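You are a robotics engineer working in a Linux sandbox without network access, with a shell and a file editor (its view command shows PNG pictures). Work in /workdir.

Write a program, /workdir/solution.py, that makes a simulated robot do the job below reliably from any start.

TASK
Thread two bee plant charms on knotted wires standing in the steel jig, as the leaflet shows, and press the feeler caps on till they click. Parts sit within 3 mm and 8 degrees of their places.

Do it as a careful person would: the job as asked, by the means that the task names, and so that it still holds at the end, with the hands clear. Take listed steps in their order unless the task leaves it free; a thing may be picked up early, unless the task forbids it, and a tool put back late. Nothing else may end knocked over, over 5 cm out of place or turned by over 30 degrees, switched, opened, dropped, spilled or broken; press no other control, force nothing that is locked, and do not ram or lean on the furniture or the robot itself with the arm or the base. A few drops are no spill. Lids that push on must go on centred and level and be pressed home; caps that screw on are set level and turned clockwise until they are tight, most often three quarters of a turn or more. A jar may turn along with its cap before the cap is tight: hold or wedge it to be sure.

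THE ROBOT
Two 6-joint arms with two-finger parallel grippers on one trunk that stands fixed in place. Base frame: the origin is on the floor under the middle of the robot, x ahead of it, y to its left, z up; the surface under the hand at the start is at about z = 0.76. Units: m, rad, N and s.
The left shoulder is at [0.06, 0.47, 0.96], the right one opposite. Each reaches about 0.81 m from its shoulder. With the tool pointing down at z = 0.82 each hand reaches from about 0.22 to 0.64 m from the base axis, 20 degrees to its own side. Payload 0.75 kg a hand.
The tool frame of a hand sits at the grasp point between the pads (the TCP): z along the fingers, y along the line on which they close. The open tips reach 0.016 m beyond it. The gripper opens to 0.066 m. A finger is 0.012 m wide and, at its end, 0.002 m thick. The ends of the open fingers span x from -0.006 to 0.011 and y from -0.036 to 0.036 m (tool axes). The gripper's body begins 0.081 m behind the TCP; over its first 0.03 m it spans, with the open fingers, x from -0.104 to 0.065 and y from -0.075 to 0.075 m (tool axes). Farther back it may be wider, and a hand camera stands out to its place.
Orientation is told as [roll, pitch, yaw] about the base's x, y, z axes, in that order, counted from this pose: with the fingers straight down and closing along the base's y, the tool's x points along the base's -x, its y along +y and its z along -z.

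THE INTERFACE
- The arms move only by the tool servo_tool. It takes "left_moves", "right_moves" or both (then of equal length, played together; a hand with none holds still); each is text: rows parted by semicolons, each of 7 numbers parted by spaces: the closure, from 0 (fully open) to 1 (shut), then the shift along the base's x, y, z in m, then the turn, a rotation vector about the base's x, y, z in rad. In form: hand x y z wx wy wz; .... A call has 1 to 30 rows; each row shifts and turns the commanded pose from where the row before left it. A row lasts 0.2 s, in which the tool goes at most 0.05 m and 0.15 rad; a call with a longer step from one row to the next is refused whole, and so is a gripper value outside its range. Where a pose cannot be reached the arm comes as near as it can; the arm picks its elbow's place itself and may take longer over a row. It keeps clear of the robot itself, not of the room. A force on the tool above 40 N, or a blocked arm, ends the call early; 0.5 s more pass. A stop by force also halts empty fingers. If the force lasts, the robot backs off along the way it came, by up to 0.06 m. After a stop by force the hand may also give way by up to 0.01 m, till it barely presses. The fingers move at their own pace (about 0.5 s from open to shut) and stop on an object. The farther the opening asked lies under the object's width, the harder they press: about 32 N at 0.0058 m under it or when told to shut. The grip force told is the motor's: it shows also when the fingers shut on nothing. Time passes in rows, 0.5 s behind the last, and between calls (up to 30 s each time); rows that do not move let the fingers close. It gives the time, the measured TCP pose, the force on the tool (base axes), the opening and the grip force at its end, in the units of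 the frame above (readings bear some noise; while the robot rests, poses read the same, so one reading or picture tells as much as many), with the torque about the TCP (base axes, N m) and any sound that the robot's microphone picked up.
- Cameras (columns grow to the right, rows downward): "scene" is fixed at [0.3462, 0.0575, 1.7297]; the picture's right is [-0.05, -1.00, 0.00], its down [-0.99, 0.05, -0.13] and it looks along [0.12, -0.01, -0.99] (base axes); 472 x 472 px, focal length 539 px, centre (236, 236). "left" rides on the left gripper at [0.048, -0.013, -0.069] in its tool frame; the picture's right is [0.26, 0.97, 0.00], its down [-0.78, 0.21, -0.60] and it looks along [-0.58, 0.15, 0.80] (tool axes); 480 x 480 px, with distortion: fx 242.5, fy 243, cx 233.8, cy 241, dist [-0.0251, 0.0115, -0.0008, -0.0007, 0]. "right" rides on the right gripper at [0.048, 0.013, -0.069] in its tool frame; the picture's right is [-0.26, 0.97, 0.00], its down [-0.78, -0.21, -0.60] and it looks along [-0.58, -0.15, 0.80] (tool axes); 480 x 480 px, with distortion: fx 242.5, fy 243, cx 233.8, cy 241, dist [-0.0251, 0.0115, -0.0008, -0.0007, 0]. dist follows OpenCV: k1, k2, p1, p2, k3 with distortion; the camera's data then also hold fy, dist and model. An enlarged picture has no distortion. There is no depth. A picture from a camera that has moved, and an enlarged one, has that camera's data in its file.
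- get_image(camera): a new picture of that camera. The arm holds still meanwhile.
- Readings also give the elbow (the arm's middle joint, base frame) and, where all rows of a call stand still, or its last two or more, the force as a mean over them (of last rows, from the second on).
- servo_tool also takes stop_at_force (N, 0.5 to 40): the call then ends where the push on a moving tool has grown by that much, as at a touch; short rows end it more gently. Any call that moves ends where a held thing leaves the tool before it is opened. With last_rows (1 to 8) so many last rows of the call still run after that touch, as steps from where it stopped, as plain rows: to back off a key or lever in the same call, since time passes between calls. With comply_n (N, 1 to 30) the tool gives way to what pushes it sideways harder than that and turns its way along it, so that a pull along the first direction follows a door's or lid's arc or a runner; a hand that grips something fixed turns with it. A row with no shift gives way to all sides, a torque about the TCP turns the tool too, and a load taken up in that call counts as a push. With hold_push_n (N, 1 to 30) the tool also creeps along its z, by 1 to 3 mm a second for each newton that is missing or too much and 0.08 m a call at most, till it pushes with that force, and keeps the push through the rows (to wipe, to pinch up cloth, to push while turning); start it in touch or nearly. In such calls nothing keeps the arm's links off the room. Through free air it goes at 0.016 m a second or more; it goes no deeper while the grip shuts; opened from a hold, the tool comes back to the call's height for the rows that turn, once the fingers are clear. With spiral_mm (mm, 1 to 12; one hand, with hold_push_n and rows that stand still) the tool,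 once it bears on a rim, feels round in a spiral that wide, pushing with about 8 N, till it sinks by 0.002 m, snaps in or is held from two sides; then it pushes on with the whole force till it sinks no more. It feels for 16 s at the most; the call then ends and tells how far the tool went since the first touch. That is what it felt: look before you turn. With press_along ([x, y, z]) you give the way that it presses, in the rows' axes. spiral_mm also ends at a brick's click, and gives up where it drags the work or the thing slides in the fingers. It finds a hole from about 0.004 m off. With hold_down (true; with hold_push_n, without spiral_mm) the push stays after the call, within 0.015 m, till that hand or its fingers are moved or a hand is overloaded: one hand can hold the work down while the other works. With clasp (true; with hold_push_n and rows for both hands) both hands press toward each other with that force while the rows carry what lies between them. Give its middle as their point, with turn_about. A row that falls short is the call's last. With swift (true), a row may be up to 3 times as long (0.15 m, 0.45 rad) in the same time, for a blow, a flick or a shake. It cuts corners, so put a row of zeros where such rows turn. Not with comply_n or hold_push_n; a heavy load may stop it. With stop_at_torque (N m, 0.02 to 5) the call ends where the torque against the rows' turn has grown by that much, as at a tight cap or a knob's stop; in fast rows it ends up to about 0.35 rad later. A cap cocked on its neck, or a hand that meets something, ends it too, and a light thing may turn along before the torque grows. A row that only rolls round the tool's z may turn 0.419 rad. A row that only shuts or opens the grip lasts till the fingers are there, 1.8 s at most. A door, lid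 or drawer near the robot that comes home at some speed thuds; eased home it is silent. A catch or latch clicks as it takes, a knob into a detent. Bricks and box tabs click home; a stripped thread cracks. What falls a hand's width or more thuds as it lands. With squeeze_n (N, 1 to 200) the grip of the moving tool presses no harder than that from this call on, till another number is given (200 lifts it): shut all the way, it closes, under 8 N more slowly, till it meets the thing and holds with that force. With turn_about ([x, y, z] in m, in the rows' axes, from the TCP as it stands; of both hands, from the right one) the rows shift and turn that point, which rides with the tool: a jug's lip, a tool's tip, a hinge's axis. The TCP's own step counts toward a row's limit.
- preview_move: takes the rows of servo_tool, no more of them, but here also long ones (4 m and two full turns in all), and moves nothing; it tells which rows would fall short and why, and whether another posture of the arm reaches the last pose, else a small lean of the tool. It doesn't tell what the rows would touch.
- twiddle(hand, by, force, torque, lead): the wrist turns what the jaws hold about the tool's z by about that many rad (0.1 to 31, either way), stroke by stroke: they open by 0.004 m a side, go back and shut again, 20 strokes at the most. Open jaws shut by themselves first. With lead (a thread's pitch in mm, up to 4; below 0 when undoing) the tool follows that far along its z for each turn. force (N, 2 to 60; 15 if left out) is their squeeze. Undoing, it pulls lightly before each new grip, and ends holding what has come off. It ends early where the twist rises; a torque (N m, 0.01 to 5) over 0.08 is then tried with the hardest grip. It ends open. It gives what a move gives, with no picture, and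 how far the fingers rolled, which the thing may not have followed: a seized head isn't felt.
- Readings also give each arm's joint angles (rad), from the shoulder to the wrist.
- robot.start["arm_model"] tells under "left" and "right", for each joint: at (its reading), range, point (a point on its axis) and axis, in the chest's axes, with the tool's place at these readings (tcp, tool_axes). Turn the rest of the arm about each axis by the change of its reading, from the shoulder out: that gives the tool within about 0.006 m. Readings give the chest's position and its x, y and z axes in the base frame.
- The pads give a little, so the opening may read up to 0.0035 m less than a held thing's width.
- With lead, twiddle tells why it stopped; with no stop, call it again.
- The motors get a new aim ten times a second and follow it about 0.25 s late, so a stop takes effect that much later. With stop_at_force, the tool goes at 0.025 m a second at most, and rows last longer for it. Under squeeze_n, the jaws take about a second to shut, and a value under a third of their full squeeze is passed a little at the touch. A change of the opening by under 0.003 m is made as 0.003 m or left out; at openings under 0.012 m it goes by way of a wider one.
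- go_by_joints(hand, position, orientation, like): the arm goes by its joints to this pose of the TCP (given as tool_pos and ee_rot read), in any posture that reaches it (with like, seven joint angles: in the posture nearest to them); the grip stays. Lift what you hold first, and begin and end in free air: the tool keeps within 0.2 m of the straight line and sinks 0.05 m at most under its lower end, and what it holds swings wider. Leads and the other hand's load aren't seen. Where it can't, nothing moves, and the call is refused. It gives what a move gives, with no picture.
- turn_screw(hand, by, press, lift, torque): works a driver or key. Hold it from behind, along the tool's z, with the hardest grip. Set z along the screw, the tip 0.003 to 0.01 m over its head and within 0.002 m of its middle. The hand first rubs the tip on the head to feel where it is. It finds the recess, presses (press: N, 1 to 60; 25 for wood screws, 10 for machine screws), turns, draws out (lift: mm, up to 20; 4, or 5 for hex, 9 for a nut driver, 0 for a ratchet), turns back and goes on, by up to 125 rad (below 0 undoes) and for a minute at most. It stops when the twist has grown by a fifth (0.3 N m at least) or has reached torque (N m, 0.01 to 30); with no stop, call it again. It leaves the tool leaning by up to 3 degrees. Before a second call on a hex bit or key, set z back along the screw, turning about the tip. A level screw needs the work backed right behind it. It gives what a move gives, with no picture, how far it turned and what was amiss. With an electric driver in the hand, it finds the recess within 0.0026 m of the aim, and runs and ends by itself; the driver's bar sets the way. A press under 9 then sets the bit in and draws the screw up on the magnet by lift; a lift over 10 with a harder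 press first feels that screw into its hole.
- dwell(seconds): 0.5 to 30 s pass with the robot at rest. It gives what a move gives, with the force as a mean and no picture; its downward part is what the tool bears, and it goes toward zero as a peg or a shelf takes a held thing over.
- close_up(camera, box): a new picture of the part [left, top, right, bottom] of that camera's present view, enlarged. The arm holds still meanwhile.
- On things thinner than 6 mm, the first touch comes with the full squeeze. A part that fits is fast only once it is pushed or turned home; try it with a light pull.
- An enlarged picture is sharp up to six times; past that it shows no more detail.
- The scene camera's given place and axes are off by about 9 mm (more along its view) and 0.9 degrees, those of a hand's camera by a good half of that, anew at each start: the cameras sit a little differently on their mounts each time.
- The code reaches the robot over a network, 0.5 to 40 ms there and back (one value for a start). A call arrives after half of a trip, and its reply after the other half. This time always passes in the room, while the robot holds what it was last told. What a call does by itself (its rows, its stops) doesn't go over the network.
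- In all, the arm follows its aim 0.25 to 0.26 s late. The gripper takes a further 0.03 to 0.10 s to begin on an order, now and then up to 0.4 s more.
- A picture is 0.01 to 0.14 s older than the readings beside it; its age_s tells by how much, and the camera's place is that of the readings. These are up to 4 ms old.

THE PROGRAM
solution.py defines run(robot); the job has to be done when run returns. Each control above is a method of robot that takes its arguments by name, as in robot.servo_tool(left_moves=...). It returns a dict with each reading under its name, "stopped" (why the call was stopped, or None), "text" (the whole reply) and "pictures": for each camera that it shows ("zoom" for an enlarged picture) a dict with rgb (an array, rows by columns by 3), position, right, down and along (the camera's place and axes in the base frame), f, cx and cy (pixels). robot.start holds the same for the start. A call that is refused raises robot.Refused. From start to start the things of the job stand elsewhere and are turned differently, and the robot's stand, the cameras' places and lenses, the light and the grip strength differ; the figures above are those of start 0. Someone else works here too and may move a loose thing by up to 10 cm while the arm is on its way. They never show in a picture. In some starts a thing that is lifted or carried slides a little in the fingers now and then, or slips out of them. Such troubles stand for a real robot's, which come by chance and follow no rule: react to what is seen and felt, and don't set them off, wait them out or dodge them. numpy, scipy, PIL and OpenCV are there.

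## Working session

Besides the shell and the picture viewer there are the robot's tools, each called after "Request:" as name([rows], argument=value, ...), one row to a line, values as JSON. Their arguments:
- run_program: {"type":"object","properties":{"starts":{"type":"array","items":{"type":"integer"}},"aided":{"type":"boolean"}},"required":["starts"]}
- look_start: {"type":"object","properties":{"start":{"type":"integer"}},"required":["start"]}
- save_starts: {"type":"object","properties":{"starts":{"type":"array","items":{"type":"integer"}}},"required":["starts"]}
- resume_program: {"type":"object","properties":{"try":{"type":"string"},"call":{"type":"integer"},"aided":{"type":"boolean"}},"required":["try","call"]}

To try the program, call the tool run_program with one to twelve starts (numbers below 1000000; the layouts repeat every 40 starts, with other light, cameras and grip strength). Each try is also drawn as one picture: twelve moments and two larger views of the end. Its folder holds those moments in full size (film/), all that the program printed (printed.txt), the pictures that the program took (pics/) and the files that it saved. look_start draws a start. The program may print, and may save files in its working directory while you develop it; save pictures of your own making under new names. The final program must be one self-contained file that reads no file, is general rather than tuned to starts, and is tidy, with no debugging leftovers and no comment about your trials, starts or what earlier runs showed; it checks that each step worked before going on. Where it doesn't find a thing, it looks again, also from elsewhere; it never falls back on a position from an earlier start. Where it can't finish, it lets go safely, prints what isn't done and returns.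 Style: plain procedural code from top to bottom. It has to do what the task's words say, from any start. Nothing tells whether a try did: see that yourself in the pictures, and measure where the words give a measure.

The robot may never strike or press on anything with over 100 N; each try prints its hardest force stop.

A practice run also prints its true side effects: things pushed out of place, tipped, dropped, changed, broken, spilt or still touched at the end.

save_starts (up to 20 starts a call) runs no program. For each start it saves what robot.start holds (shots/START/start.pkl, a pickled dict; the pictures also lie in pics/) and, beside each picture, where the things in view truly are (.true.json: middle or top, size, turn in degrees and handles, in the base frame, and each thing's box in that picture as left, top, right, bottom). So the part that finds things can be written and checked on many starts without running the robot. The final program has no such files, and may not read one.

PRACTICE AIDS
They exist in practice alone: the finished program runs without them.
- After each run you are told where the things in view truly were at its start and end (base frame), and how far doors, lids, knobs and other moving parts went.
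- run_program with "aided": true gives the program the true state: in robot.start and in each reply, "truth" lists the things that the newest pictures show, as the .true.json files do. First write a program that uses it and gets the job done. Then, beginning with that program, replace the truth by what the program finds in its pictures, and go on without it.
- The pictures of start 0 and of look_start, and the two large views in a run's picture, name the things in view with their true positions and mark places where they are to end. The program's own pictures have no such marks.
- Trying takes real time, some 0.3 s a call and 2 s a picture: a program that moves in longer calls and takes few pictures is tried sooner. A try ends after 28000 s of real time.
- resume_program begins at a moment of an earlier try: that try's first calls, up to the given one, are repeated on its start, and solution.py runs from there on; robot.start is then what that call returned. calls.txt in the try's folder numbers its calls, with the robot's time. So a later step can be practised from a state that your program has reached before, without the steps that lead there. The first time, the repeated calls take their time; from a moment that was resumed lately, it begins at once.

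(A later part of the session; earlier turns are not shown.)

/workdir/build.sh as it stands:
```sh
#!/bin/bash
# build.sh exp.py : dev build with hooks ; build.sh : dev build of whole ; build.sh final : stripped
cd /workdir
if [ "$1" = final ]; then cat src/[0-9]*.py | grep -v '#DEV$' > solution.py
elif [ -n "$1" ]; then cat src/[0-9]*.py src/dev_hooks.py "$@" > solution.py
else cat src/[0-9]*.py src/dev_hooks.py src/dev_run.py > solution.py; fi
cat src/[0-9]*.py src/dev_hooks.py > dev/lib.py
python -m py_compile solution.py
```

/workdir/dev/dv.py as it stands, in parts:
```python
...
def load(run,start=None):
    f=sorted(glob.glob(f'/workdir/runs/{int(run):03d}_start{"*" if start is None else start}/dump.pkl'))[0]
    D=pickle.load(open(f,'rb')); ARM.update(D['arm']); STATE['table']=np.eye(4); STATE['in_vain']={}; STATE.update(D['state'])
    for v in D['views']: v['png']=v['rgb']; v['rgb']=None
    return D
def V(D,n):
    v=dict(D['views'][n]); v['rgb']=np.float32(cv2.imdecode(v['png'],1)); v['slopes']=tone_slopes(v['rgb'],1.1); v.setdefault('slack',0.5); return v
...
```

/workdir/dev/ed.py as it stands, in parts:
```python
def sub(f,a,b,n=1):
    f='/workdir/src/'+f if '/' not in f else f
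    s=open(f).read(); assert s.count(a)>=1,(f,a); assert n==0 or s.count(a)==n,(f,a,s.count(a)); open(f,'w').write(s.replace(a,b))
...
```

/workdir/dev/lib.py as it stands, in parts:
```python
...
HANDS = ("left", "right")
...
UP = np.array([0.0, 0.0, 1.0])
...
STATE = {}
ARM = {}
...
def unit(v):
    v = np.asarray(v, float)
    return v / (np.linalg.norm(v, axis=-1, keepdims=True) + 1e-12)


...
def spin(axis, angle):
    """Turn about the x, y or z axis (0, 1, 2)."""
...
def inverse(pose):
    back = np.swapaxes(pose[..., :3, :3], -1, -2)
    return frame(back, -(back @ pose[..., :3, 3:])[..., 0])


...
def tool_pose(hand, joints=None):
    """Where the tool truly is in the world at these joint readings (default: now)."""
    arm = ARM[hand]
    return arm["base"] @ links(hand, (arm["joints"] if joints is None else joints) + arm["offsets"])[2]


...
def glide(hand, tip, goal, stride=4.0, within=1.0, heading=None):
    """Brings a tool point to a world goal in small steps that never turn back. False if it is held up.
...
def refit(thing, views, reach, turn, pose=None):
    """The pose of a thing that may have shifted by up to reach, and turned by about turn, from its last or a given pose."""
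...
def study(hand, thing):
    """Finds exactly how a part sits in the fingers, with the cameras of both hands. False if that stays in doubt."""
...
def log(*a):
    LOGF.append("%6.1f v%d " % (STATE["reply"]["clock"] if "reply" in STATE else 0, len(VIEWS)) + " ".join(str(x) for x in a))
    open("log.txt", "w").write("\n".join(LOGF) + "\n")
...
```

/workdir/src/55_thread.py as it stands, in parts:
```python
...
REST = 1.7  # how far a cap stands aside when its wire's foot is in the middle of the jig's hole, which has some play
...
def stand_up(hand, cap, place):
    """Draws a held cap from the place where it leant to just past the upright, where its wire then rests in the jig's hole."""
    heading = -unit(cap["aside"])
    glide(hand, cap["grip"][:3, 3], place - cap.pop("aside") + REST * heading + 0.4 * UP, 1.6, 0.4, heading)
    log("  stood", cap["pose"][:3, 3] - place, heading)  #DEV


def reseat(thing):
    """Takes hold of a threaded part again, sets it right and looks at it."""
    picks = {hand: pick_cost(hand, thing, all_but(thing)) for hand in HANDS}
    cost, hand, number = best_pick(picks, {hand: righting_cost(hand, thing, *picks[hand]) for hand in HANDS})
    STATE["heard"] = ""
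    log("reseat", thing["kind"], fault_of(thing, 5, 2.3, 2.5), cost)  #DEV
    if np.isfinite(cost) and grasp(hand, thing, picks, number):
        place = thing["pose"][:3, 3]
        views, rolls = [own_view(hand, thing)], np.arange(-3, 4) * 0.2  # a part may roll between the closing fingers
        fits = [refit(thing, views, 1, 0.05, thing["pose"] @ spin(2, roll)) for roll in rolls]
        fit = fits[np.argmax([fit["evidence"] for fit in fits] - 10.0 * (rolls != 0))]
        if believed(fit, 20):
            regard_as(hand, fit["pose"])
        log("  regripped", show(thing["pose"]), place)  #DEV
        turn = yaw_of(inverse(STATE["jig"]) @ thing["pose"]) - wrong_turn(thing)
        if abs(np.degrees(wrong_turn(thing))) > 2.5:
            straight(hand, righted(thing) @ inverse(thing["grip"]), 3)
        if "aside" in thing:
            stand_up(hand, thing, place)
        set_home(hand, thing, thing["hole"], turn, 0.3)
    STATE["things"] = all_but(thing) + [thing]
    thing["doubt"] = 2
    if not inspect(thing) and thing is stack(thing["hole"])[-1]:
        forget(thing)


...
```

```bash
cd /workdir; cat src/30_fit.py
```

```text
# ---------------------------------------------------------------- fitting shapes to pictures

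CHANCE, SURE = 0.3, 0.55  # the edge scores that clutter reaches, and from which a fit is believed


def scale_at(view, point):
    """Pixels to the millimetre."""
    return view["f"] / max(carry(inverse(view["pose"]), point)[2], 10)


def moved_view(view, offset, at):
    """The view with all things showing aside by an offset, which is in mm at a world point."""
    return dict(view, centre=view["centre"] + offset * scale_at(view, at))


def tone_slopes(rgb, blur):
    """Slopes of brightness and warmth along the rows, then down the columns."""
    logs = np.log(cv2.GaussianBlur(rgb, (0, 0), blur) + 10)
    tones = logs @ np.float32([[0.33, 0.5], [0.33, 0.5], [0.33, -1]])
    return np.dstack([cv2.Sobel(tones, -1, 1, 0, scale=0.125), cv2.Sobel(tones, -1, 0, 1, scale=0.125)])


def edge_strength(slopes, normals, contrast):
    """How strong an edge with these outward normals and this contrast is."""
    across = slopes[..., :2] * normals[..., :1] + slopes[..., 2:] * normals[..., 1:]
    along = slopes[..., 2:] * normals[..., :1] - slopes[..., :2] * normals[..., 1:]
    signed = -(across * contrast).sum(-1) - 1.2 * np.abs((along * contrast).sum(-1))
    return np.maximum(np.where(np.any(contrast, -1), signed, 0.7 * (length(across) - 1.2 * length(along))), 0)


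def near_screens(view, kind, pose, without, reach):
    """Those screens of a view that come near a part."""
    balls = load_balls(kind, pose)
    solids = screens(view, without)
    grown = [planes - [0, 0, 0, reach + balls[:, 3].max()] for planes in solids]
    return [planes for planes, near in zip(solids, hidden(view["pose"][:3, 3], balls[:, :3], grown).any(0)) if near]


def outline(view, shape, pose, solids, spacing):
    """The visible outline: world points, pixels, outward normals in the picture, and the piece of each."""
    rows, seen_from = [], inverse(view["pose"]) @ pose
    for number, (points, _, _) in enumerate(shape["pieces"]):
        local = carry(seen_from, points)
        flat = local[:, :2] * (max(seen_from[2, 3], 10) / np.maximum(local[:, 2:], 10))
        loop = cv2.convexHull(np.float32(flat), returnPoints=False)[:, 0]
        ahead = np.r_[loop[1:], loop[0]]
        sides = flat[ahead] - flat[loop]
        lengths = np.hypot(*sides.T) + 1e-9
        run = np.cumsum(lengths)
        at = np.arange(spacing / 2, run[-1], spacing)
        side = np.searchsorted(run, at)
        share = ((run[side] - at) / lengths[side])[:, None]
        rows.append(np.hstack([points[loop[side]] * share + points[ahead[side]] * (1 - share),
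                               sides[side, ::-1] * [1, -1] / lengths[side, None], np.full((len(at), 1), number)]))
    rows = np.vstack(rows)
    points = carry(pose, rows[:, :3])
    pixels = project(view, points)
    solids = solids + [moved_planes(pose, planes) for planes in shape["solids"]]
    shown = in_picture(view, pixels) & ~hidden(view["pose"][:3, 3], points, solids).any(1)
    return points[shown], pixels[shown], rows[shown, 3:5], rows[shown, 5].astype(int)


def edge_maps(view, at, half, contrasts, slack):
    """Edge scores around a point at 3 px/mm, for each contrast and 16 directions, spread by slack mm."""
    step, size = scale_at(view, at) / 3, int(6 * half)
    corner = project(view, at) - step * size / 2
    grid = corner + step * np.stack(np.meshgrid(np.arange(size), np.arange(size)), -1)
    slopes = tone_slopes(sample(cv2.GaussianBlur(view["rgb"], (0, 0), 0.4 * step), grid), 0.5)
    maps = []
    for contrast in contrasts:
        for angle in np.arange(16) * np.pi / 8:
            strength = edge_strength(slopes, np.float32([np.cos(angle), np.sin(angle)]), np.float32(contrast))
            score = strength / (strength + 0.04)
            for _ in range(int(3 * slack)):
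                score = np.maximum(score, cv2.dilate(score, np.ones((3, 3))) * (1 - 0.12 / slack))
            maps.append(score - cv2.blur(score, (31, 31)) * 0.5 - CHANCE / 2)
    return np.array(maps), corner, step


def search(kind, guesses, views, reach, without, rounds):
    """The best poses of a part near some guesses at one place, and the best guess of each tilt. Shifts go up to reach."""
    shape, at = SHAPES[kind], guesses[0][:3, 3]
    contrasts = sorted({contrast for _, contrast, _ in shape["pieces"]})
    layers = np.array([16 * contrasts.index(contrast) for _, contrast, _ in shape["pieces"]])
    weights = np.array([weight for _, _, weight in shape["pieces"]], np.float32)
    shifts = np.stack(np.meshgrid(*[np.linspace(-far, far, 2 * int(far / 0.7) + 1) for far in reach]), -1).reshape(-1, 3)
    half = max(length(points).max() for points, _, _ in shape["pieces"]) + 1.5 * length(reach) + 6
    tables = []
    for view in views:
        maps, corner, step = edge_maps(view, at, half, contrasts, 1.2)
        moves = np.round((project(view, at + shifts) - project(view, at)) / step / 2) @ [2, 2 * maps.shape[2]]
        moves, which = np.unique(moves.astype(int), return_inverse=True)
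        tables.append((view, near_screens(view, kind, guesses[0], without, 20), maps, corner, step, moves, which))

    def tried(pose):
        pose, total = frame(pose[:3, :3], at), -0.3 * length(shifts / (np.array(reach) + 0.1)) ** 2
        for view, solids, maps, corner, step, moves, which in tables:
            _, pixels, normals, pieces = outline(view, shape, pose, solids, 1.0)
            layer = layers[pieces] + np.round(np.arctan2(normals[:, 1], normals[:, 0]) * 8 / np.pi).astype(int) % 16
            places = np.round((pixels - corner) / step).astype(int) @ [1, maps.shape[2]] + layer * maps[0].size
            total = total + (weights[pieces] @ maps.take(places[:, None] + moves, mode="clip"))[which]
        return total.max(), shift(shifts[total.argmax()]) @ pose

    found = sorted((tried(guess) for guess in guesses), key=lambda trial: -trial[0])
    by_tilt = {round(pose[2, 2], 1): pose for _, pose in found[::-1]}
    for count, spread in rounds:
        found = sorted(found, key=lambda trial: -trial[0])[:count]
        for number in range(len(found)):
            for _ in range(12 if spread else 0):
                trial = tried(nudged(found[number][1], np.r_[RNG.normal(0, spread, 3), 0, 0, 0]))
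                found[number] = max(found[number], trial, key=lambda trial: trial[0])
    return [pose for _, pose in found] + list(by_tilt.values())


def eye_evidence(pose, view, offset, solids):
    """What speaks for or against a head's pose: whether its eyes, where they face the camera, are lighter than the bead."""
    total, solids = 0, solids + [moved_planes(pose, planes) for planes in SHAPES["head"]["solids"]]
    for eye in pose @ EYES:
        facing, marks = unit(view["pose"][:3, 3] - eye[:3, 3]) @ eye[:3, 2], carry(eye, turned([(0.4, 0.7), (-0.3, 2.5)], 12))
        pixels = project(view, marks) + offset * scale_at(view, eye[:3, 3])
        shown = (in_picture(view, pixels) & ~hidden(view["pose"][:3, 3], marks, solids).any(1)).reshape(2, -1).all(0)
        inside, around = np.log(sample(view["rgb"], pixels).mean(-1) + 10).reshape(2, -1)
        if facing > 0.3 and shown.sum() > 3:
            lighter = np.clip((np.median((inside - around)[shown]) - 0.55 * facing) / 0.2, -1.5, 1)
            total += 14 * shown.mean() * min(facing / 0.3 - 1, 1) * lighter
    return total


def refine(kind, pose, views, spread=(0.15, 0.15, 0.15, 3, 3, 3), without=(), reaches=(1.2, 1.2, 0.8, 0.8, 0.5, 0.35, 0.35)):
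    """Draws a part's outline onto the nearest edges. Each view may be off by its slack.

    Returns the pose, the mean edge score in all and in each view, how much outline each view shows, the
    evidence over chance in all and for each piece, and the views' offsets.
    """
    shape, start, offsets = SHAPES[kind], pose, np.zeros((len(views), 2))
    contrasts, weights = (np.array([piece[column] for piece in shape["pieces"]]) for column in (1, 2))
    solids = [near_screens(view, kind, pose, without, 3) for view in views]
    prior = np.r_[spread, np.repeat([view["slack"] for view in views], 2)] ** -2.0
    for reach in reaches:
        rows, gaps_seen, trust, scores, counts, owners = [], [], [], [], [], []
        for number, view in enumerate(views):
            points, pixels, normals, pieces = outline(view, shape, pose, solids[number], 0.4)
            if len(points) == 0:
                continue
            scale, places = scale_at(view, pose[:3, 3]), np.linspace(-reach, reach, 25)
            line = pixels[:, None] + scale * (offsets[number] + places[:, None] * normals[:, None])
            strength = edge_strength(sample(view["slopes"], line), normals[:, None], contrasts[pieces, None])
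            gap, best = peak(np.sqrt(strength) * np.exp(-0.7 * (places / reach) ** 2), places)
            slopes = pixel_slopes(view, points, normals) / scale
            rows.append(np.hstack([np.cross(points - pose[:3, 3], slopes), slopes, np.kron(np.eye(len(views))[number], normals)]))
            gaps_seen.append(gap)
            trust.append(weights[pieces] * best ** 2 / (best ** 2 + 0.02))
            nearby = strength[:, np.abs(places) <= max(0.15, 1 / scale)].max(1)
            scores.append(nearby / (nearby + 0.012))
            counts.append(weights[pieces] * 0.4)
            owners.append(np.c_[pieces, np.full(len(pieces), number)])
        if not rows:
            nothing = np.zeros(len(views))
            return dict(pose=start, score=0.0, evidence=0.0, offsets=offsets, eyes=0, shown=nothing, scores=nothing, pieces=0 * weights)
        rows, gap, trust, scores, counts, owners = (np.concatenate(part) for part in (rows, gaps_seen, trust, scores, counts, owners))
        change, so_far = np.zeros(len(prior)), np.r_[twist_between(start, pose), offsets.ravel()]
        for width in (1.0, 0.5, 0.35, 0.35):
            weight = trust / (1 + ((gap - rows @ change) / (width * reach)) ** 2) ** 2 / 0.4 ** 2
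            normal = rows.T @ (rows * weight[:, None]) + np.diag(prior)
            change = np.linalg.solve(normal, rows.T @ (weight * gap) - prior * so_far)
        pose, offsets = nudged(pose, change[:6]), offsets + change[6:].reshape(-1, 2)
    shown = np.bincount(owners[:, 1], counts, len(views))
    eyes = sum(eye_evidence(pose, *seen) for seen in zip(views, offsets, solids) if kind == "head")
    return dict(pose=pose, score=scores @ counts / counts.sum(), evidence=(scores - CHANCE) @ counts + eyes, offsets=offsets, eyes=eyes,
                shown=shown, scores=np.bincount(owners[:, 1], scores * counts, len(views)) / (shown + 1),
                pieces=np.bincount(owners[:, 0], (scores - CHANCE) * counts, len(weights)))


def believed(fit, evidence=60):
    return fit["score"] > SURE and fit["evidence"] > evidence


def borne_out(fit, score):
    """Whether each view that should show a fair length of the outline does so."""
    return ((fit["scores"] > score) | (fit["shown"] < 7)).all()


def shown_by_all(fit, shown):
    """Whether every view shows some mm of the outline clearly."""
    return fit["score"] > SURE and (fit["scores"] > 0.5).all() and (fit["shown"] > shown).all()


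def best_fit(fits):
    return max(fits, key=lambda fit: fit["evidence"])


def resting_turns(kind):
    """The ways in which a part may stand or lie."""
    tilts, steps = {"wings": ((0, 20, 90, 110, 180, -20, -90, -110), 12), "cap": ((0, 80, 105, 130, -80, -105, -130), 9),
                    "tail": ((0, 60, 100, 180, -60, -100), 6), "head": ((0, 90, 180, -90), 6)}.get(kind, ((0, 90), 8))
    turns = [spin(2, yaw) @ spin(1, np.radians(tilt)) for tilt in tilts
             for yaw in np.arange(steps if tilt % 180 or kind in ("wings", "cap") else 1) * np.pi / steps]
    return [turn @ spin(2, angle) for turn in turns for angle in np.arange(12 if kind == "head" else 1) * np.pi / 6]


def respun(kind, fit, views, without, flips, bias=0):
    """A fit, or one that is better by a bias with the part turned about its own axis or end for end.

    One eye of a head is easily taken for the other. The lead of the result is its evidence over that.
    """
    def fitted(poses):
        return best_fit(refine(kind, pose, views, without=without) for pose in poses)

    def mistaken(fit):
        return fitted(fit["pose"] @ spin(2, [EYE_GAP, -EYE_GAP]))

    spins = np.arange(24 if kind in ("head", "cap") else 1) * np.pi / 12
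    spun = [fit["pose"] @ spin(2, angle) @ spin(0, flip) for angle in spins for flip in flips]
    other = fitted(search(kind, spun, views, (1.5, 1.5, 1.5), without, ((6, 0.07),)))
    if kind == "head":
        other = best_fit([other, mistaken(other), mistaken(fit)])
    fit = other if other["evidence"] > fit["evidence"] + bias else fit
    return dict(fit, lead=fit["evidence"] - mistaken(fit)["evidence"] if kind == "head" else np.inf)


def identify(kind, place, views, reach, without, upright):
    """The pose of a part that is near a place, upright or else turned in any way."""
    guesses = [shift(place) @ turn for turn in resting_turns(kind) if turn[2, 2] > 0.99 or not upright]
    guesses = search(kind, guesses, views, reach, without, ((4, 0.1),) if upright else ((12, 0.15), (4, 0.07)))
    fit = best_fit(refine(kind, guess, views, without=without) for guess in guesses)
    return respun(kind, fit, views, without, (0,) if upright and kind == "head" else (0, np.pi))


def refit(thing, views, reach, turn, pose=None):
    """The pose of a thing that may have shifted by up to reach, and turned by about turn, from its last or a given pose."""
    kind, pose = thing["kind"], thing["pose"] if pose is None else pose
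    if kind == "wire":
        guesses, spread = [shift(place) @ pose for place in ring_places(reach, 1.2)], (turn / 4, turn / 4, 0.001, reach, reach, reach)
    else:
        turns = [nudged(pose, np.r_[way * turn, 0, 0, 0]) for way in np.vstack([np.eye(3), -np.eye(3)]) if turn > 0.12]
        guesses = [pose] + search(kind, [pose] + turns, views, (reach,) * 3, [thing], ((1 + len(turns) // 2, turn / 1.5),))
        spread = (turn,) * 3 + (reach / 2,) * 3
    fit = best_fit(refine(kind, guess, views, spread, [thing]) for guess in guesses)
    if kind in ROUND:
        fit["pose"] = fit["pose"] @ spin(2, -yaw_of(inverse(pose) @ fit["pose"]))
    mark(views, kind, fit); log("  refit", kind, show(fit["pose"]), twist_between(pose, fit["pose"]) * [57, 57, 57, 1, 1, 1], fit["scores"], round(fit["evidence"]))  #DEV
    return fit


def ring_places(reach, spacing):
    """Level shifts that cover a disc."""
    return np.vstack([np.zeros(3)] + [turned([(0, ring * spacing)], 6 * ring) for ring in range(1, round(reach / spacing) + 1)])


def wire_aside(wire, view, reach):
    """The level direction across a view, and how far along it a standing wire's foot and top show from where they were."""
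    pose, places = wire["pose"], np.arange(-reach - 3, reach + 3.1, 0.2)
    across = unit(np.cross(UP, view["pose"][:3, 3] - pose[:3, 3]))
    ends = np.stack(np.meshgrid(np.arange(-2.4, 2.5, 0.4), np.arange(-reach, reach + 0.1, 0.2)), -1).reshape(-1, 2)
    points, _, normals, _ = outline(view, SHAPES["wire"], pose, near_screens(view, "wire", pose, [wire], 3), 0.5)
    if len(points) == 0:
        return across, np.zeros(2)
    pixels = project(view, points[:, None] + places[:, None] * across)
    strength = edge_strength(sample(view["slopes"], pixels), normals[:, None], np.zeros(2)) * in_picture(view, pixels)
    down = -carry(inverse(pose), points)[:, 2] / (WIRE - 25)
    columns = np.round((ends @ [down, 1 - down] - places[0]) / 0.2).astype(int).clip(0, len(places) - 1)
    total = (strength / (strength + 0.012))[np.arange(len(points)), columns].sum(1) - ((ends / [1.5, reach / 2]) ** 2).sum(1)
    return across, ends[total.argmax()]


def fit_wire(wire, views, reach):
    """The pose of a standing wire whose top may have leant over by up to reach since it was last seen."""
    across, aside = (np.array(column) for column in zip(*[wire_aside(wire, view, reach) for view in views]))
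    foot, top = np.linalg.solve(across.T @ across + 0.01 * np.eye(3), across.T @ aside).T
    guess = nudged(wire["pose"], np.r_[np.cross(UP, top - foot) / (WIRE - 25), top])
    fit = best_fit(refine("wire", guess @ shift(rise * UP), views, (0.008, 0.008, 0.001, 1, 1, 0.7), [wire], (0.8, 0.6, 0.4, 0.3))
                   for rise in (0, -1.3, 1.3, -2.6, 2.6, 3.9))
    mark(views, "wire", fit); log("  wire", show(fit["pose"]), fit["scores"], fit["shown"], round(fit["evidence"]))  #DEV
    return fit


def fit_jig(views, reach):
    """The pose of the jig, which may have slid by up to reach since it was last seen."""
    guesses = [STATE["jig"] @ spin(2, angle) for angle in np.arange(-reach, reach + 0.1, 2) / 100]
    guesses = [STATE["jig"]] + search("jig", guesses, views, (reach, reach, 0), (), ((3, 0),))
    fit = best_fit(refine("jig", guess, views, (1e-4, 1e-4, 0.03, 2, 2, 0.3)) for guess in guesses)
    mark(views, "jig", fit); log("  jig", show(fit["pose"]), fit["scores"], round(fit["evidence"]))  #DEV
    return fit


def aligned(view, holder, witness=None):
    """The view with its camera moved so that the other hand's fingers show where that hand's joints put them.

    Where they fit in several places, a witness may decide: a held part whose pose is known.
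    """
    def candidate(guess):
        fit = refine("fingers", guess, [bare], (1e-3,) * 3 + (1.5,) * 3)
        moved = (fit["pose"] - pads)[:3, 3] @ (np.eye(3) - np.outer(sight, sight))
        shifted = dict(view, pose=shift(-moved) @ view["pose"], slack=0.25 if fit["score"] > 0.5 else 0.8)
        support = refine(witness["kind"], witness["pose"], [shifted], (1e-3,) * 6, [witness], (0.6, 0.35))["evidence"] if witness else 0
        return fit["evidence"] + 0.5 * support - 0.4 * moved @ moved, shifted

    SHAPES["fingers"] = fingers_shape(ARM[holder]["opening"])
    pads, bare = tool_pose(holder) @ shift(PAD), dict(view, slack=0.01, arms={view["camera"]: view["arms"][view["camera"]]})
    sight = unit(pads[:3, 3] - view["pose"][:3, 3])
    guesses = list(shift(ring_places(1.5, 1.5) @ view["pose"][:3, :3].T) @ pads) + search("fingers", [pads], [bare], (3.5, 3.5, 3.5), (), ())[:1]
    evidence, shifted = max(map(candidate, guesses), key=lambda trial: trial[0])
    log("  aligned", view["pose"][:3, 3] - shifted["pose"][:3, 3], shifted["slack"], round(evidence))  #DEV
    if evidence > 8: realign(view, shifted["pose"])  #DEV
    return shifted if evidence > 8 else dict(view, slack=1.2)
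```

```bash
cd /workdir/dev; python - <<'E'
from ed import *
sub('55_thread.py','''    """Draws a held cap from the place where it leant to just past the upright, where its wire then rests in the jig's hole."""
    heading = -unit(cap["aside"])
    glide(hand, cap["grip"][:3, 3], place - cap.pop("aside") + REST * heading + 0.4 * UP, 1.6, 0.4, heading)''',
'''    """Draws a held cap, a little raised, from the place where it leant to just past the upright, where its wire then rests."""
    heading = -unit(cap["aside"])
    glide(hand, cap["grip"][:3, 3], place - cap.pop("aside") + REST * heading + 1.9 * UP, 1.6, 0.4, heading)''')
sub('55_thread.py','''fits = [refit(thing, views, 1, 0.05, thing["pose"] @ spin(2, roll)) for roll in rolls]''','''fits = [refit(thing, views, 1, 0.05 if roll else 0.015, thing["pose"] @ spin(2, roll)) for roll in rolls]''')
E
cd ..; ./build.sh; cat src/dev_hooks.py src/dev_run.py
```

```text
import pickle, time
np.set_printoptions(precision=2, suppress=True, linewidth=200, legacy="1.25")
TRACE, VIEWS, LOGF, CAP, T0 = [], [], [], 7000, time.time()
def log(*a):
    LOGF.append("%6.1f v%d " % (STATE["reply"]["clock"] if "reply" in STATE else 0, len(VIEWS)) + " ".join(str(x) for x in a))
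    open("log.txt", "w").write("\n".join(LOGF) + "\n")
def keep(view, **more):
    v = dict(view, slopes=None, rgb=cv2.imencode(".png", np.uint8(view["rgb"]))[1], clock=STATE["reply"]["clock"], **more)
    v["cal"] = {h: {k: ARM[h][k] for k in ("base", "offsets", "mount")} for h in HANDS}
    view["n"] = v["n"] = len(VIEWS)
    VIEWS.append(v)
def dump(**more):
    pickle.dump(dict(views=VIEWS, trace=TRACE, arm=ARM, state={k: v for k, v in STATE.items() if k not in ("robot", "reply")}, **more), open("dump.pkl", "wb"))

def note(hand, reply):
    import re
    if reply["clock"] > CAP: raise RuntimeError("sim clock cap")
    if reply["stopped"]: log("STOPPED", hand, reply["stopped"])
    new = set(reply) - STATE.setdefault("keys", set(reply)); STATE["keys"] |= new
    if new: log("KEYS", {k: reply[k] for k in new})
    m = re.findall(r"[^.\n]*(?:click|thud|sound|hear|short)[^.\n]*", reply["text"])
    if m: log("TEXT", m)
def show(pose):
    return "%s yaw %.1f tilt %.1f" % (pose[:3, 3], np.degrees(np.arctan2(pose[1, 0], pose[0, 0])), np.degrees(np.arccos(np.clip(pose[2, 2], -1, 1))))
def mark(views, kind, fit):
    for v, o in zip(views, fit["offsets"]):
        if "n" in v: VIEWS[v["n"]].setdefault("marks", []).append((kind, fit["pose"], o + (v["centre"] - VIEWS[v["n"]]["centre"]) / scale_at(v, fit["pose"][:3, 3]), fit["score"]))
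def realign(view, pose):
    VIEWS[view["n"]]["pose"] = pose
def keep_map(grid, votes):
    STATE["maps"] = STATE.get("maps", 0) + 1
    cv2.imwrite("map%d.png" % STATE["maps"], np.uint8(np.clip(votes[..., [2, 0, 1]] * 300, 0, 255)))
main = run
def run(robot):
    try:
        main(robot)
        for hole in (0, 1):
            for t in stack(hole): log("END", t["kind"], show(t["pose"]))
        log("cpu", time.process_time(), "wall", time.time() - T0)
    except Exception:
        import traceback; log(traceback.format_exc()); print("CRASH", traceback.format_exc()[-600:])
    finally:
        for t in STATE["things"]: t.pop("views", None)
        dump()
```

```bash
cd /workdir/dev; ls -t | head -30; cat dv.py; grep -n -B8 -A1 "studied" ../runs/030_start21/log.txt | grep -A9 -B0 "aligned" | tail -40 | cut -c1-200
```

```text
lib.py
exp_res.py
exp_lean.py
mkres.py
o2.txt
o1.txt
al1.py
he9.py
he8.py
he7.py
he6_0.pkl
he6_1.pkl
he6.py
src_030
m.png
he5.py
he4.pkl
he4.py
he3.py
he2_0.pkl
he2_1.pkl
he2.py
heads.pkl
he1.py
hd.py
s2.py
s1.py
c3.py
c2.py
dv.py
from lib import *
import glob
def load(run,start=None):
    f=sorted(glob.glob(f'/workdir/runs/{int(run):03d}_start{"*" if start is None else start}/dump.pkl'))[0]
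    D=pickle.load(open(f,'rb')); ARM.update(D['arm']); STATE['table']=np.eye(4); STATE['in_vain']={}; STATE.update(D['state'])
    for v in D['views']: v['png']=v['rgb']; v['rgb']=None
    return D
def V(D,n):
    v=dict(D['views'][n]); v['rgb']=np.float32(cv2.imdecode(v['png'],1)); v['slopes']=tone_slopes(v['rgb'],1.1); v.setdefault('slack',0.5); return v
def img(v,gamma=1): return np.ascontiguousarray(np.uint8(255*(v['rgb'][...,::-1]/255)**gamma))
def dots(im,uv,col=(0,0,255),r=1):
    for u in np.reshape(uv,(-1,2)):
        if np.isfinite(u).all() and abs(u).max()<5000: cv2.circle(im,tuple(np.int32(u*16)),r*16 if r>=1 else int(r*16),col,-1,cv2.LINE_AA,4)
def sheet(ims,n=4,labels=None,flip=True,size=480,f='/workdir/dev/m.png'):
    W=np.zeros((size*((len(ims)+n-1)//n),size*min(n,len(ims)),3),'uint8')
    for k,i in enumerate(ims):
        i=cv2.resize(i,(size,size),interpolation=cv2.INTER_AREA); i=np.ascontiguousarray(i[::-1,::-1]) if flip else i
        if labels is not None: cv2.putText(i,str(labels[k]),(3,14),0,0.45,(0,0,0),3); cv2.putText(i,str(labels[k]),(3,14),0,0.45,(0,255,255),1)
        W[size*(k//n):size*(k//n+1),size*(k%n):size*(k%n+1)]=i
    cv2.imwrite(f,W)
def rect(v,origin,ex,ez,half,size=640,gamma=0.8,step=2):
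    g=(np.arange(size)+0.5)/size*2*half-half
    P=origin+g[None,:,None]*ex-g[:,None,None]*ez
    im=sample(v['rgb'],project(v,P)); im=np.ascontiguousarray(np.uint8(255*(im[...,::-1].clip(0,255)/255)**gamma))
    for a in range(-int(half)//step*step,int(half)+1,step):
        for b in range(-int(half)//step*step,int(half)+1,step):
            cv2.circle(im,(int((a+half)/2/half*size),int((b+half)/2/half*size)),2 if a==0 or b==0 else 1,(0,0,255) if a%10 or b%10 else (0,255,0),-1)
    return im
if __name__=='__main__':
    import sys
    D=load(sys.argv[1],sys.argv[2]); ns=eval(sys.argv[3]); g=float(sys.argv[4]) if len(sys.argv)>4 else 1; sz=int(sys.argv[5]) if len(sys.argv)>5 else 480
    ns=[n for n in ns if n<len(D['views'])]; STATE['things']=[]
    def marked(n):
        v=V(D,n); im=img(v,g)
        for h in HANDS: ARM[h].update(v['cal'][h])
        last={}
        for kind,T,o,sc in v.get('marks',[]): last.setdefault(kind,(T,o))
        for kind,(T,o) in last.items():
            px=outline(v,SHAPES[kind],T,screens(v),0.7)[1]; dots(im,px+o*scale_at(v,T[:3,3]),(0,0,255) if kind!='wire' else (0,255,0),1)
        return im
    sheet([marked(n) for n in ns],1920//sz,labels=list(ns),size=sz)
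1027-1977.7 v218     glide [-1.14 -1.02 -0.  ] 5.3 [2.8, 1.9, -2.3]
1028-1978.6 v218     glide [-0.84 -0.75 -0.  ] 1.8 [2.2, 1.6, -2.4]
1029-1994.5 v219   aligned [-0.06  0.59 -0.94] 0.85 73
1030-1998.1 v220   aligned [ 0.31 -0.29 -1.77] 0.41 14
1031-1998.1 v221   refit cap [-69.66  55.72 204.73] yaw 88.8 tilt 118.9 [ 1.62 -0.32 -0.33 -0.45  0.1   0.3 ] [0.92 0.86 0.84] 162
1032:1998.1 v221   studied [-69.66  55.72 204.73] yaw 88.8 tilt 118.9 [-0.78  1.48 -0.2   0.38 -0.38 -0.06] [0.92 0.86 0.84] 162 [36. 39. 24. 20. 11.  3. 11. 17.]
1033-1998.1 v221 direct 0.22222222222222227
--
1132-2129.1 v232     glide [-1.77  0.43 -0.  ] 8.2 [-0.9, 0.7, -2.6]
1133-2130.0 v232     glide [-1.75  0.47 -0.  ] 7.7 [2.7, 0.3, -2.3]
1134-2131.0 v232     glide [-1.62  0.54 -0.  ] 5.7 [-1.0, -0.1, -3.0]
1135-2131.9 v232     glide [-1.85  0.54 -0.  ] 3.9 [1.8, -1.0, -2.8]
1136-2132.9 v232     glide [-0.58 -0.12 -0.  ] 0.1 [0.0, 0.1, -2.2]
1137-2142.2 v233   aligned [0.01 0.19 0.29] 0.85 63
1138-2147.4 v234   aligned [-0.03 -0.04  0.54] 0.42 12
1139-2147.4 v235   refit cap [-78.08  51.09 197.92] yaw 12.8 tilt 115.9 [ 2.65  6.77  2.59  0.19 -0.21  0.07] [0.91 0.91 0.87] 157
1140:2147.4 v235   studied [-78.08  51.09 197.92] yaw 12.8 tilt 115.9 [-2.01 -0.83 -7.4   0.19 -0.2   0.07] [0.91 0.91 0.87] 157 [42. 41. 21. 21. 10.  3. 11.  8.]
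1141-2147.4 v235 direct inf
--
1176-2218.5 v239     glide [-0.1   0.02 -0.  ] 12.1 [1.1, -0.5, 0.6]
1177-2219.4 v239     glide [-1.01  0.16 -0.  ] 10.6 [-2.5, 1.2, -0.4]
1178-2220.6 v239     glide [ 0.3  -0.94 -0.  ] 7.7 [-2.4, 1.6, -1.2]
1179-2221.7 v239     glide [-0.17 -0.69 -0.  ] 5.0 [-0.1, -0.6, -2.5]
1180-2222.7 v239     glide [ 0.03 -0.92 -0.  ] 1.8 [0.4, -1.6, -3.0]
1181-2237.7 v240   aligned [-0.41  0.49  0.98] 0.9 82
1182-2245.1 v241   aligned [-0.69 -0.1   0.75] 0.84 60
1183-2245.1 v242   refit cap [-77.82  50.5  198.32] yaw -37.3 tilt 103.8 [-0.13  0.22 -0.35 -0.31 -0.05  0.23] [0.88 0.91 0.87] 176
1184:2245.1 v242   studied [-77.82  50.5  198.32] yaw -37.3 tilt 103.8 [ 0.22 -0.33  0.17 -0.16 -0.11 -0.34] [0.88 0.91 0.87] 176 [39. 32. 22. 21. 11.  5. 24. 24.]
1185-2245.1 v242 direct inf
--
1221-2327.9 v246     glide [ 1.04  1.08 -0.  ] 8.1 [-1.3, -1.2, -0.7]
1222-2328.8 v246     glide [ 1.04  1.03 -0.  ] 6.7 [-0.5, -0.7, -1.9]
1223-2329.8 v246     glide [ 0.77  0.46 -0.  ] 6.2 [-0.2, 0.3, -1.7]
1224-2330.8 v246     glide [ 0.81  0.54 -0.  ] 3.5 [0.2, 2.1, -2.5]
1225-2331.9 v246     glide [-0.3  -1.55  0.  ] -2.4 [2.8, 5.5, -2.4]
1226-2344.1 v247   aligned [-0.32  0.03 -0.33] 0.86 68
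1227-2353.2 v248   aligned [ 0.48 -0.58 -0.93] 0.43 15
1228-2353.2 v249   refit cap [-71.75  55.14 204.53] yaw 16.2 tilt 105.3 [-0.93  2.31  1.1  -1.02  0.69 -0.74] [0.87 0.85 0.71] 142
1229:2353.2 v249   studied [-71.75  55.14 204.53] yaw 16.2 tilt 105.3 [ 2.67  0.37  0.38  0.86 -1.01 -0.55] [0.87 0.85 0.71] 142 [29. 35. 21. 18. 10.  2. 12. 14.]
1230-2353.2 v249 direct 0.6458761640359869
```

```bash
cd /workdir/dev; cat > mock_study.py <<'E'
import dv, lib, re
from dv import *
D=load(30,21)
lines=open('/workdir/runs/030_start21/log.txt').read().split('\n')
for i,l in enumerate(lines):
    if 'studied' in l and 'refit head' in ''.join(lines[i-4:i]):
        n=int(l.split()[1][1:]); print(l[:150]); break
vs=[V(D,k) for k in (n-3,n-2,n-1)]
hand=vs[2]['camera']
for h in HANDS: ARM[h].update(vs[2]['cal'][h])
print(vs[2]['arms'])
ARM[hand]['joints']=vs[2]['arms'][hand][0]
pose=[m for m in D['views'][n-1]['marks'] if m[0]=='head'][0][1]
thing=dict(kind='head',pose=pose,grip=inverse(tool_pose(hand))@pose,doubt=0,width=12)
STATE['things']=[thing]; ARM[hand]['held']=thing
q=list(vs[:2])*3
lib.park=lambda h:True; lib.hold_out=lambda h,t:True; lib.look_from_elsewhere=lambda *a:[q.pop(0)]; lib.own_view=lambda h,t:vs[2]
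lib.aligned=lambda v,h:v; lib.mark=lambda *a:None; lib.log=lambda *a:print(*a)
print(lib.study(hand,thing))
E
python mock_study.py
```

```text
1664.0 v187   studied [-70.46  55.63 203.48] yaw -155.3 tilt 89.5 [ 9.57 -0.42 -1.96 -0.04  0.    0.04] [0.79 0.76 0.9 ] 120 [54. 23. 11. 32.  0.]
{'left': (array([ 0.72,  0.46,  1.19,  0.63,  1.04, -1.4 ]), 65.9), 'right': (array([ 0.67,  0.51,  1.8 ,  2.19,  0.85, -0.25]), 12.5)}
  refit head [-70.44  55.61 203.54] yaw -158.1 tilt 89.8 [ 0.3  -0.15 -0.17  0.02 -0.01  0.06] [0.78 0.75 0.88] 141
  respun [-70.43  55.63 203.53] yaw -159.1 tilt 89.9 [54. 23. 11. 30.  0.] 23 27
  studied [-70.43  55.63 203.53] yaw -159.1 tilt 89.9 [-0.44  0.08 -0.05  0.    0.06  0.  ] [0.78 0.75 0.88] 141 [54. 23. 11. 30.  0.]
True
```

```bash
cd /workdir; rm -rf dev/src_032; cp -r src dev/src_032; ./build.sh; tail -15 solution.py
```

```text
def keep_map(grid, votes):
    STATE["maps"] = STATE.get("maps", 0) + 1
    cv2.imwrite("map%d.png" % STATE["maps"], np.uint8(np.clip(votes[..., [2, 0, 1]] * 300, 0, 255)))
main = run
def run(robot):
    try:
        main(robot)
        for hole in (0, 1):
            for t in stack(hole): log("END", t["kind"], show(t["pose"]))
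        log("cpu", time.process_time(), "wall", time.time() - T0)
    except Exception:
        import traceback; log(traceback.format_exc()); print("CRASH", traceback.format_exc()[-600:])
    finally:
        for t in STATE["things"]: t.pop("views", None)
        dump()
```

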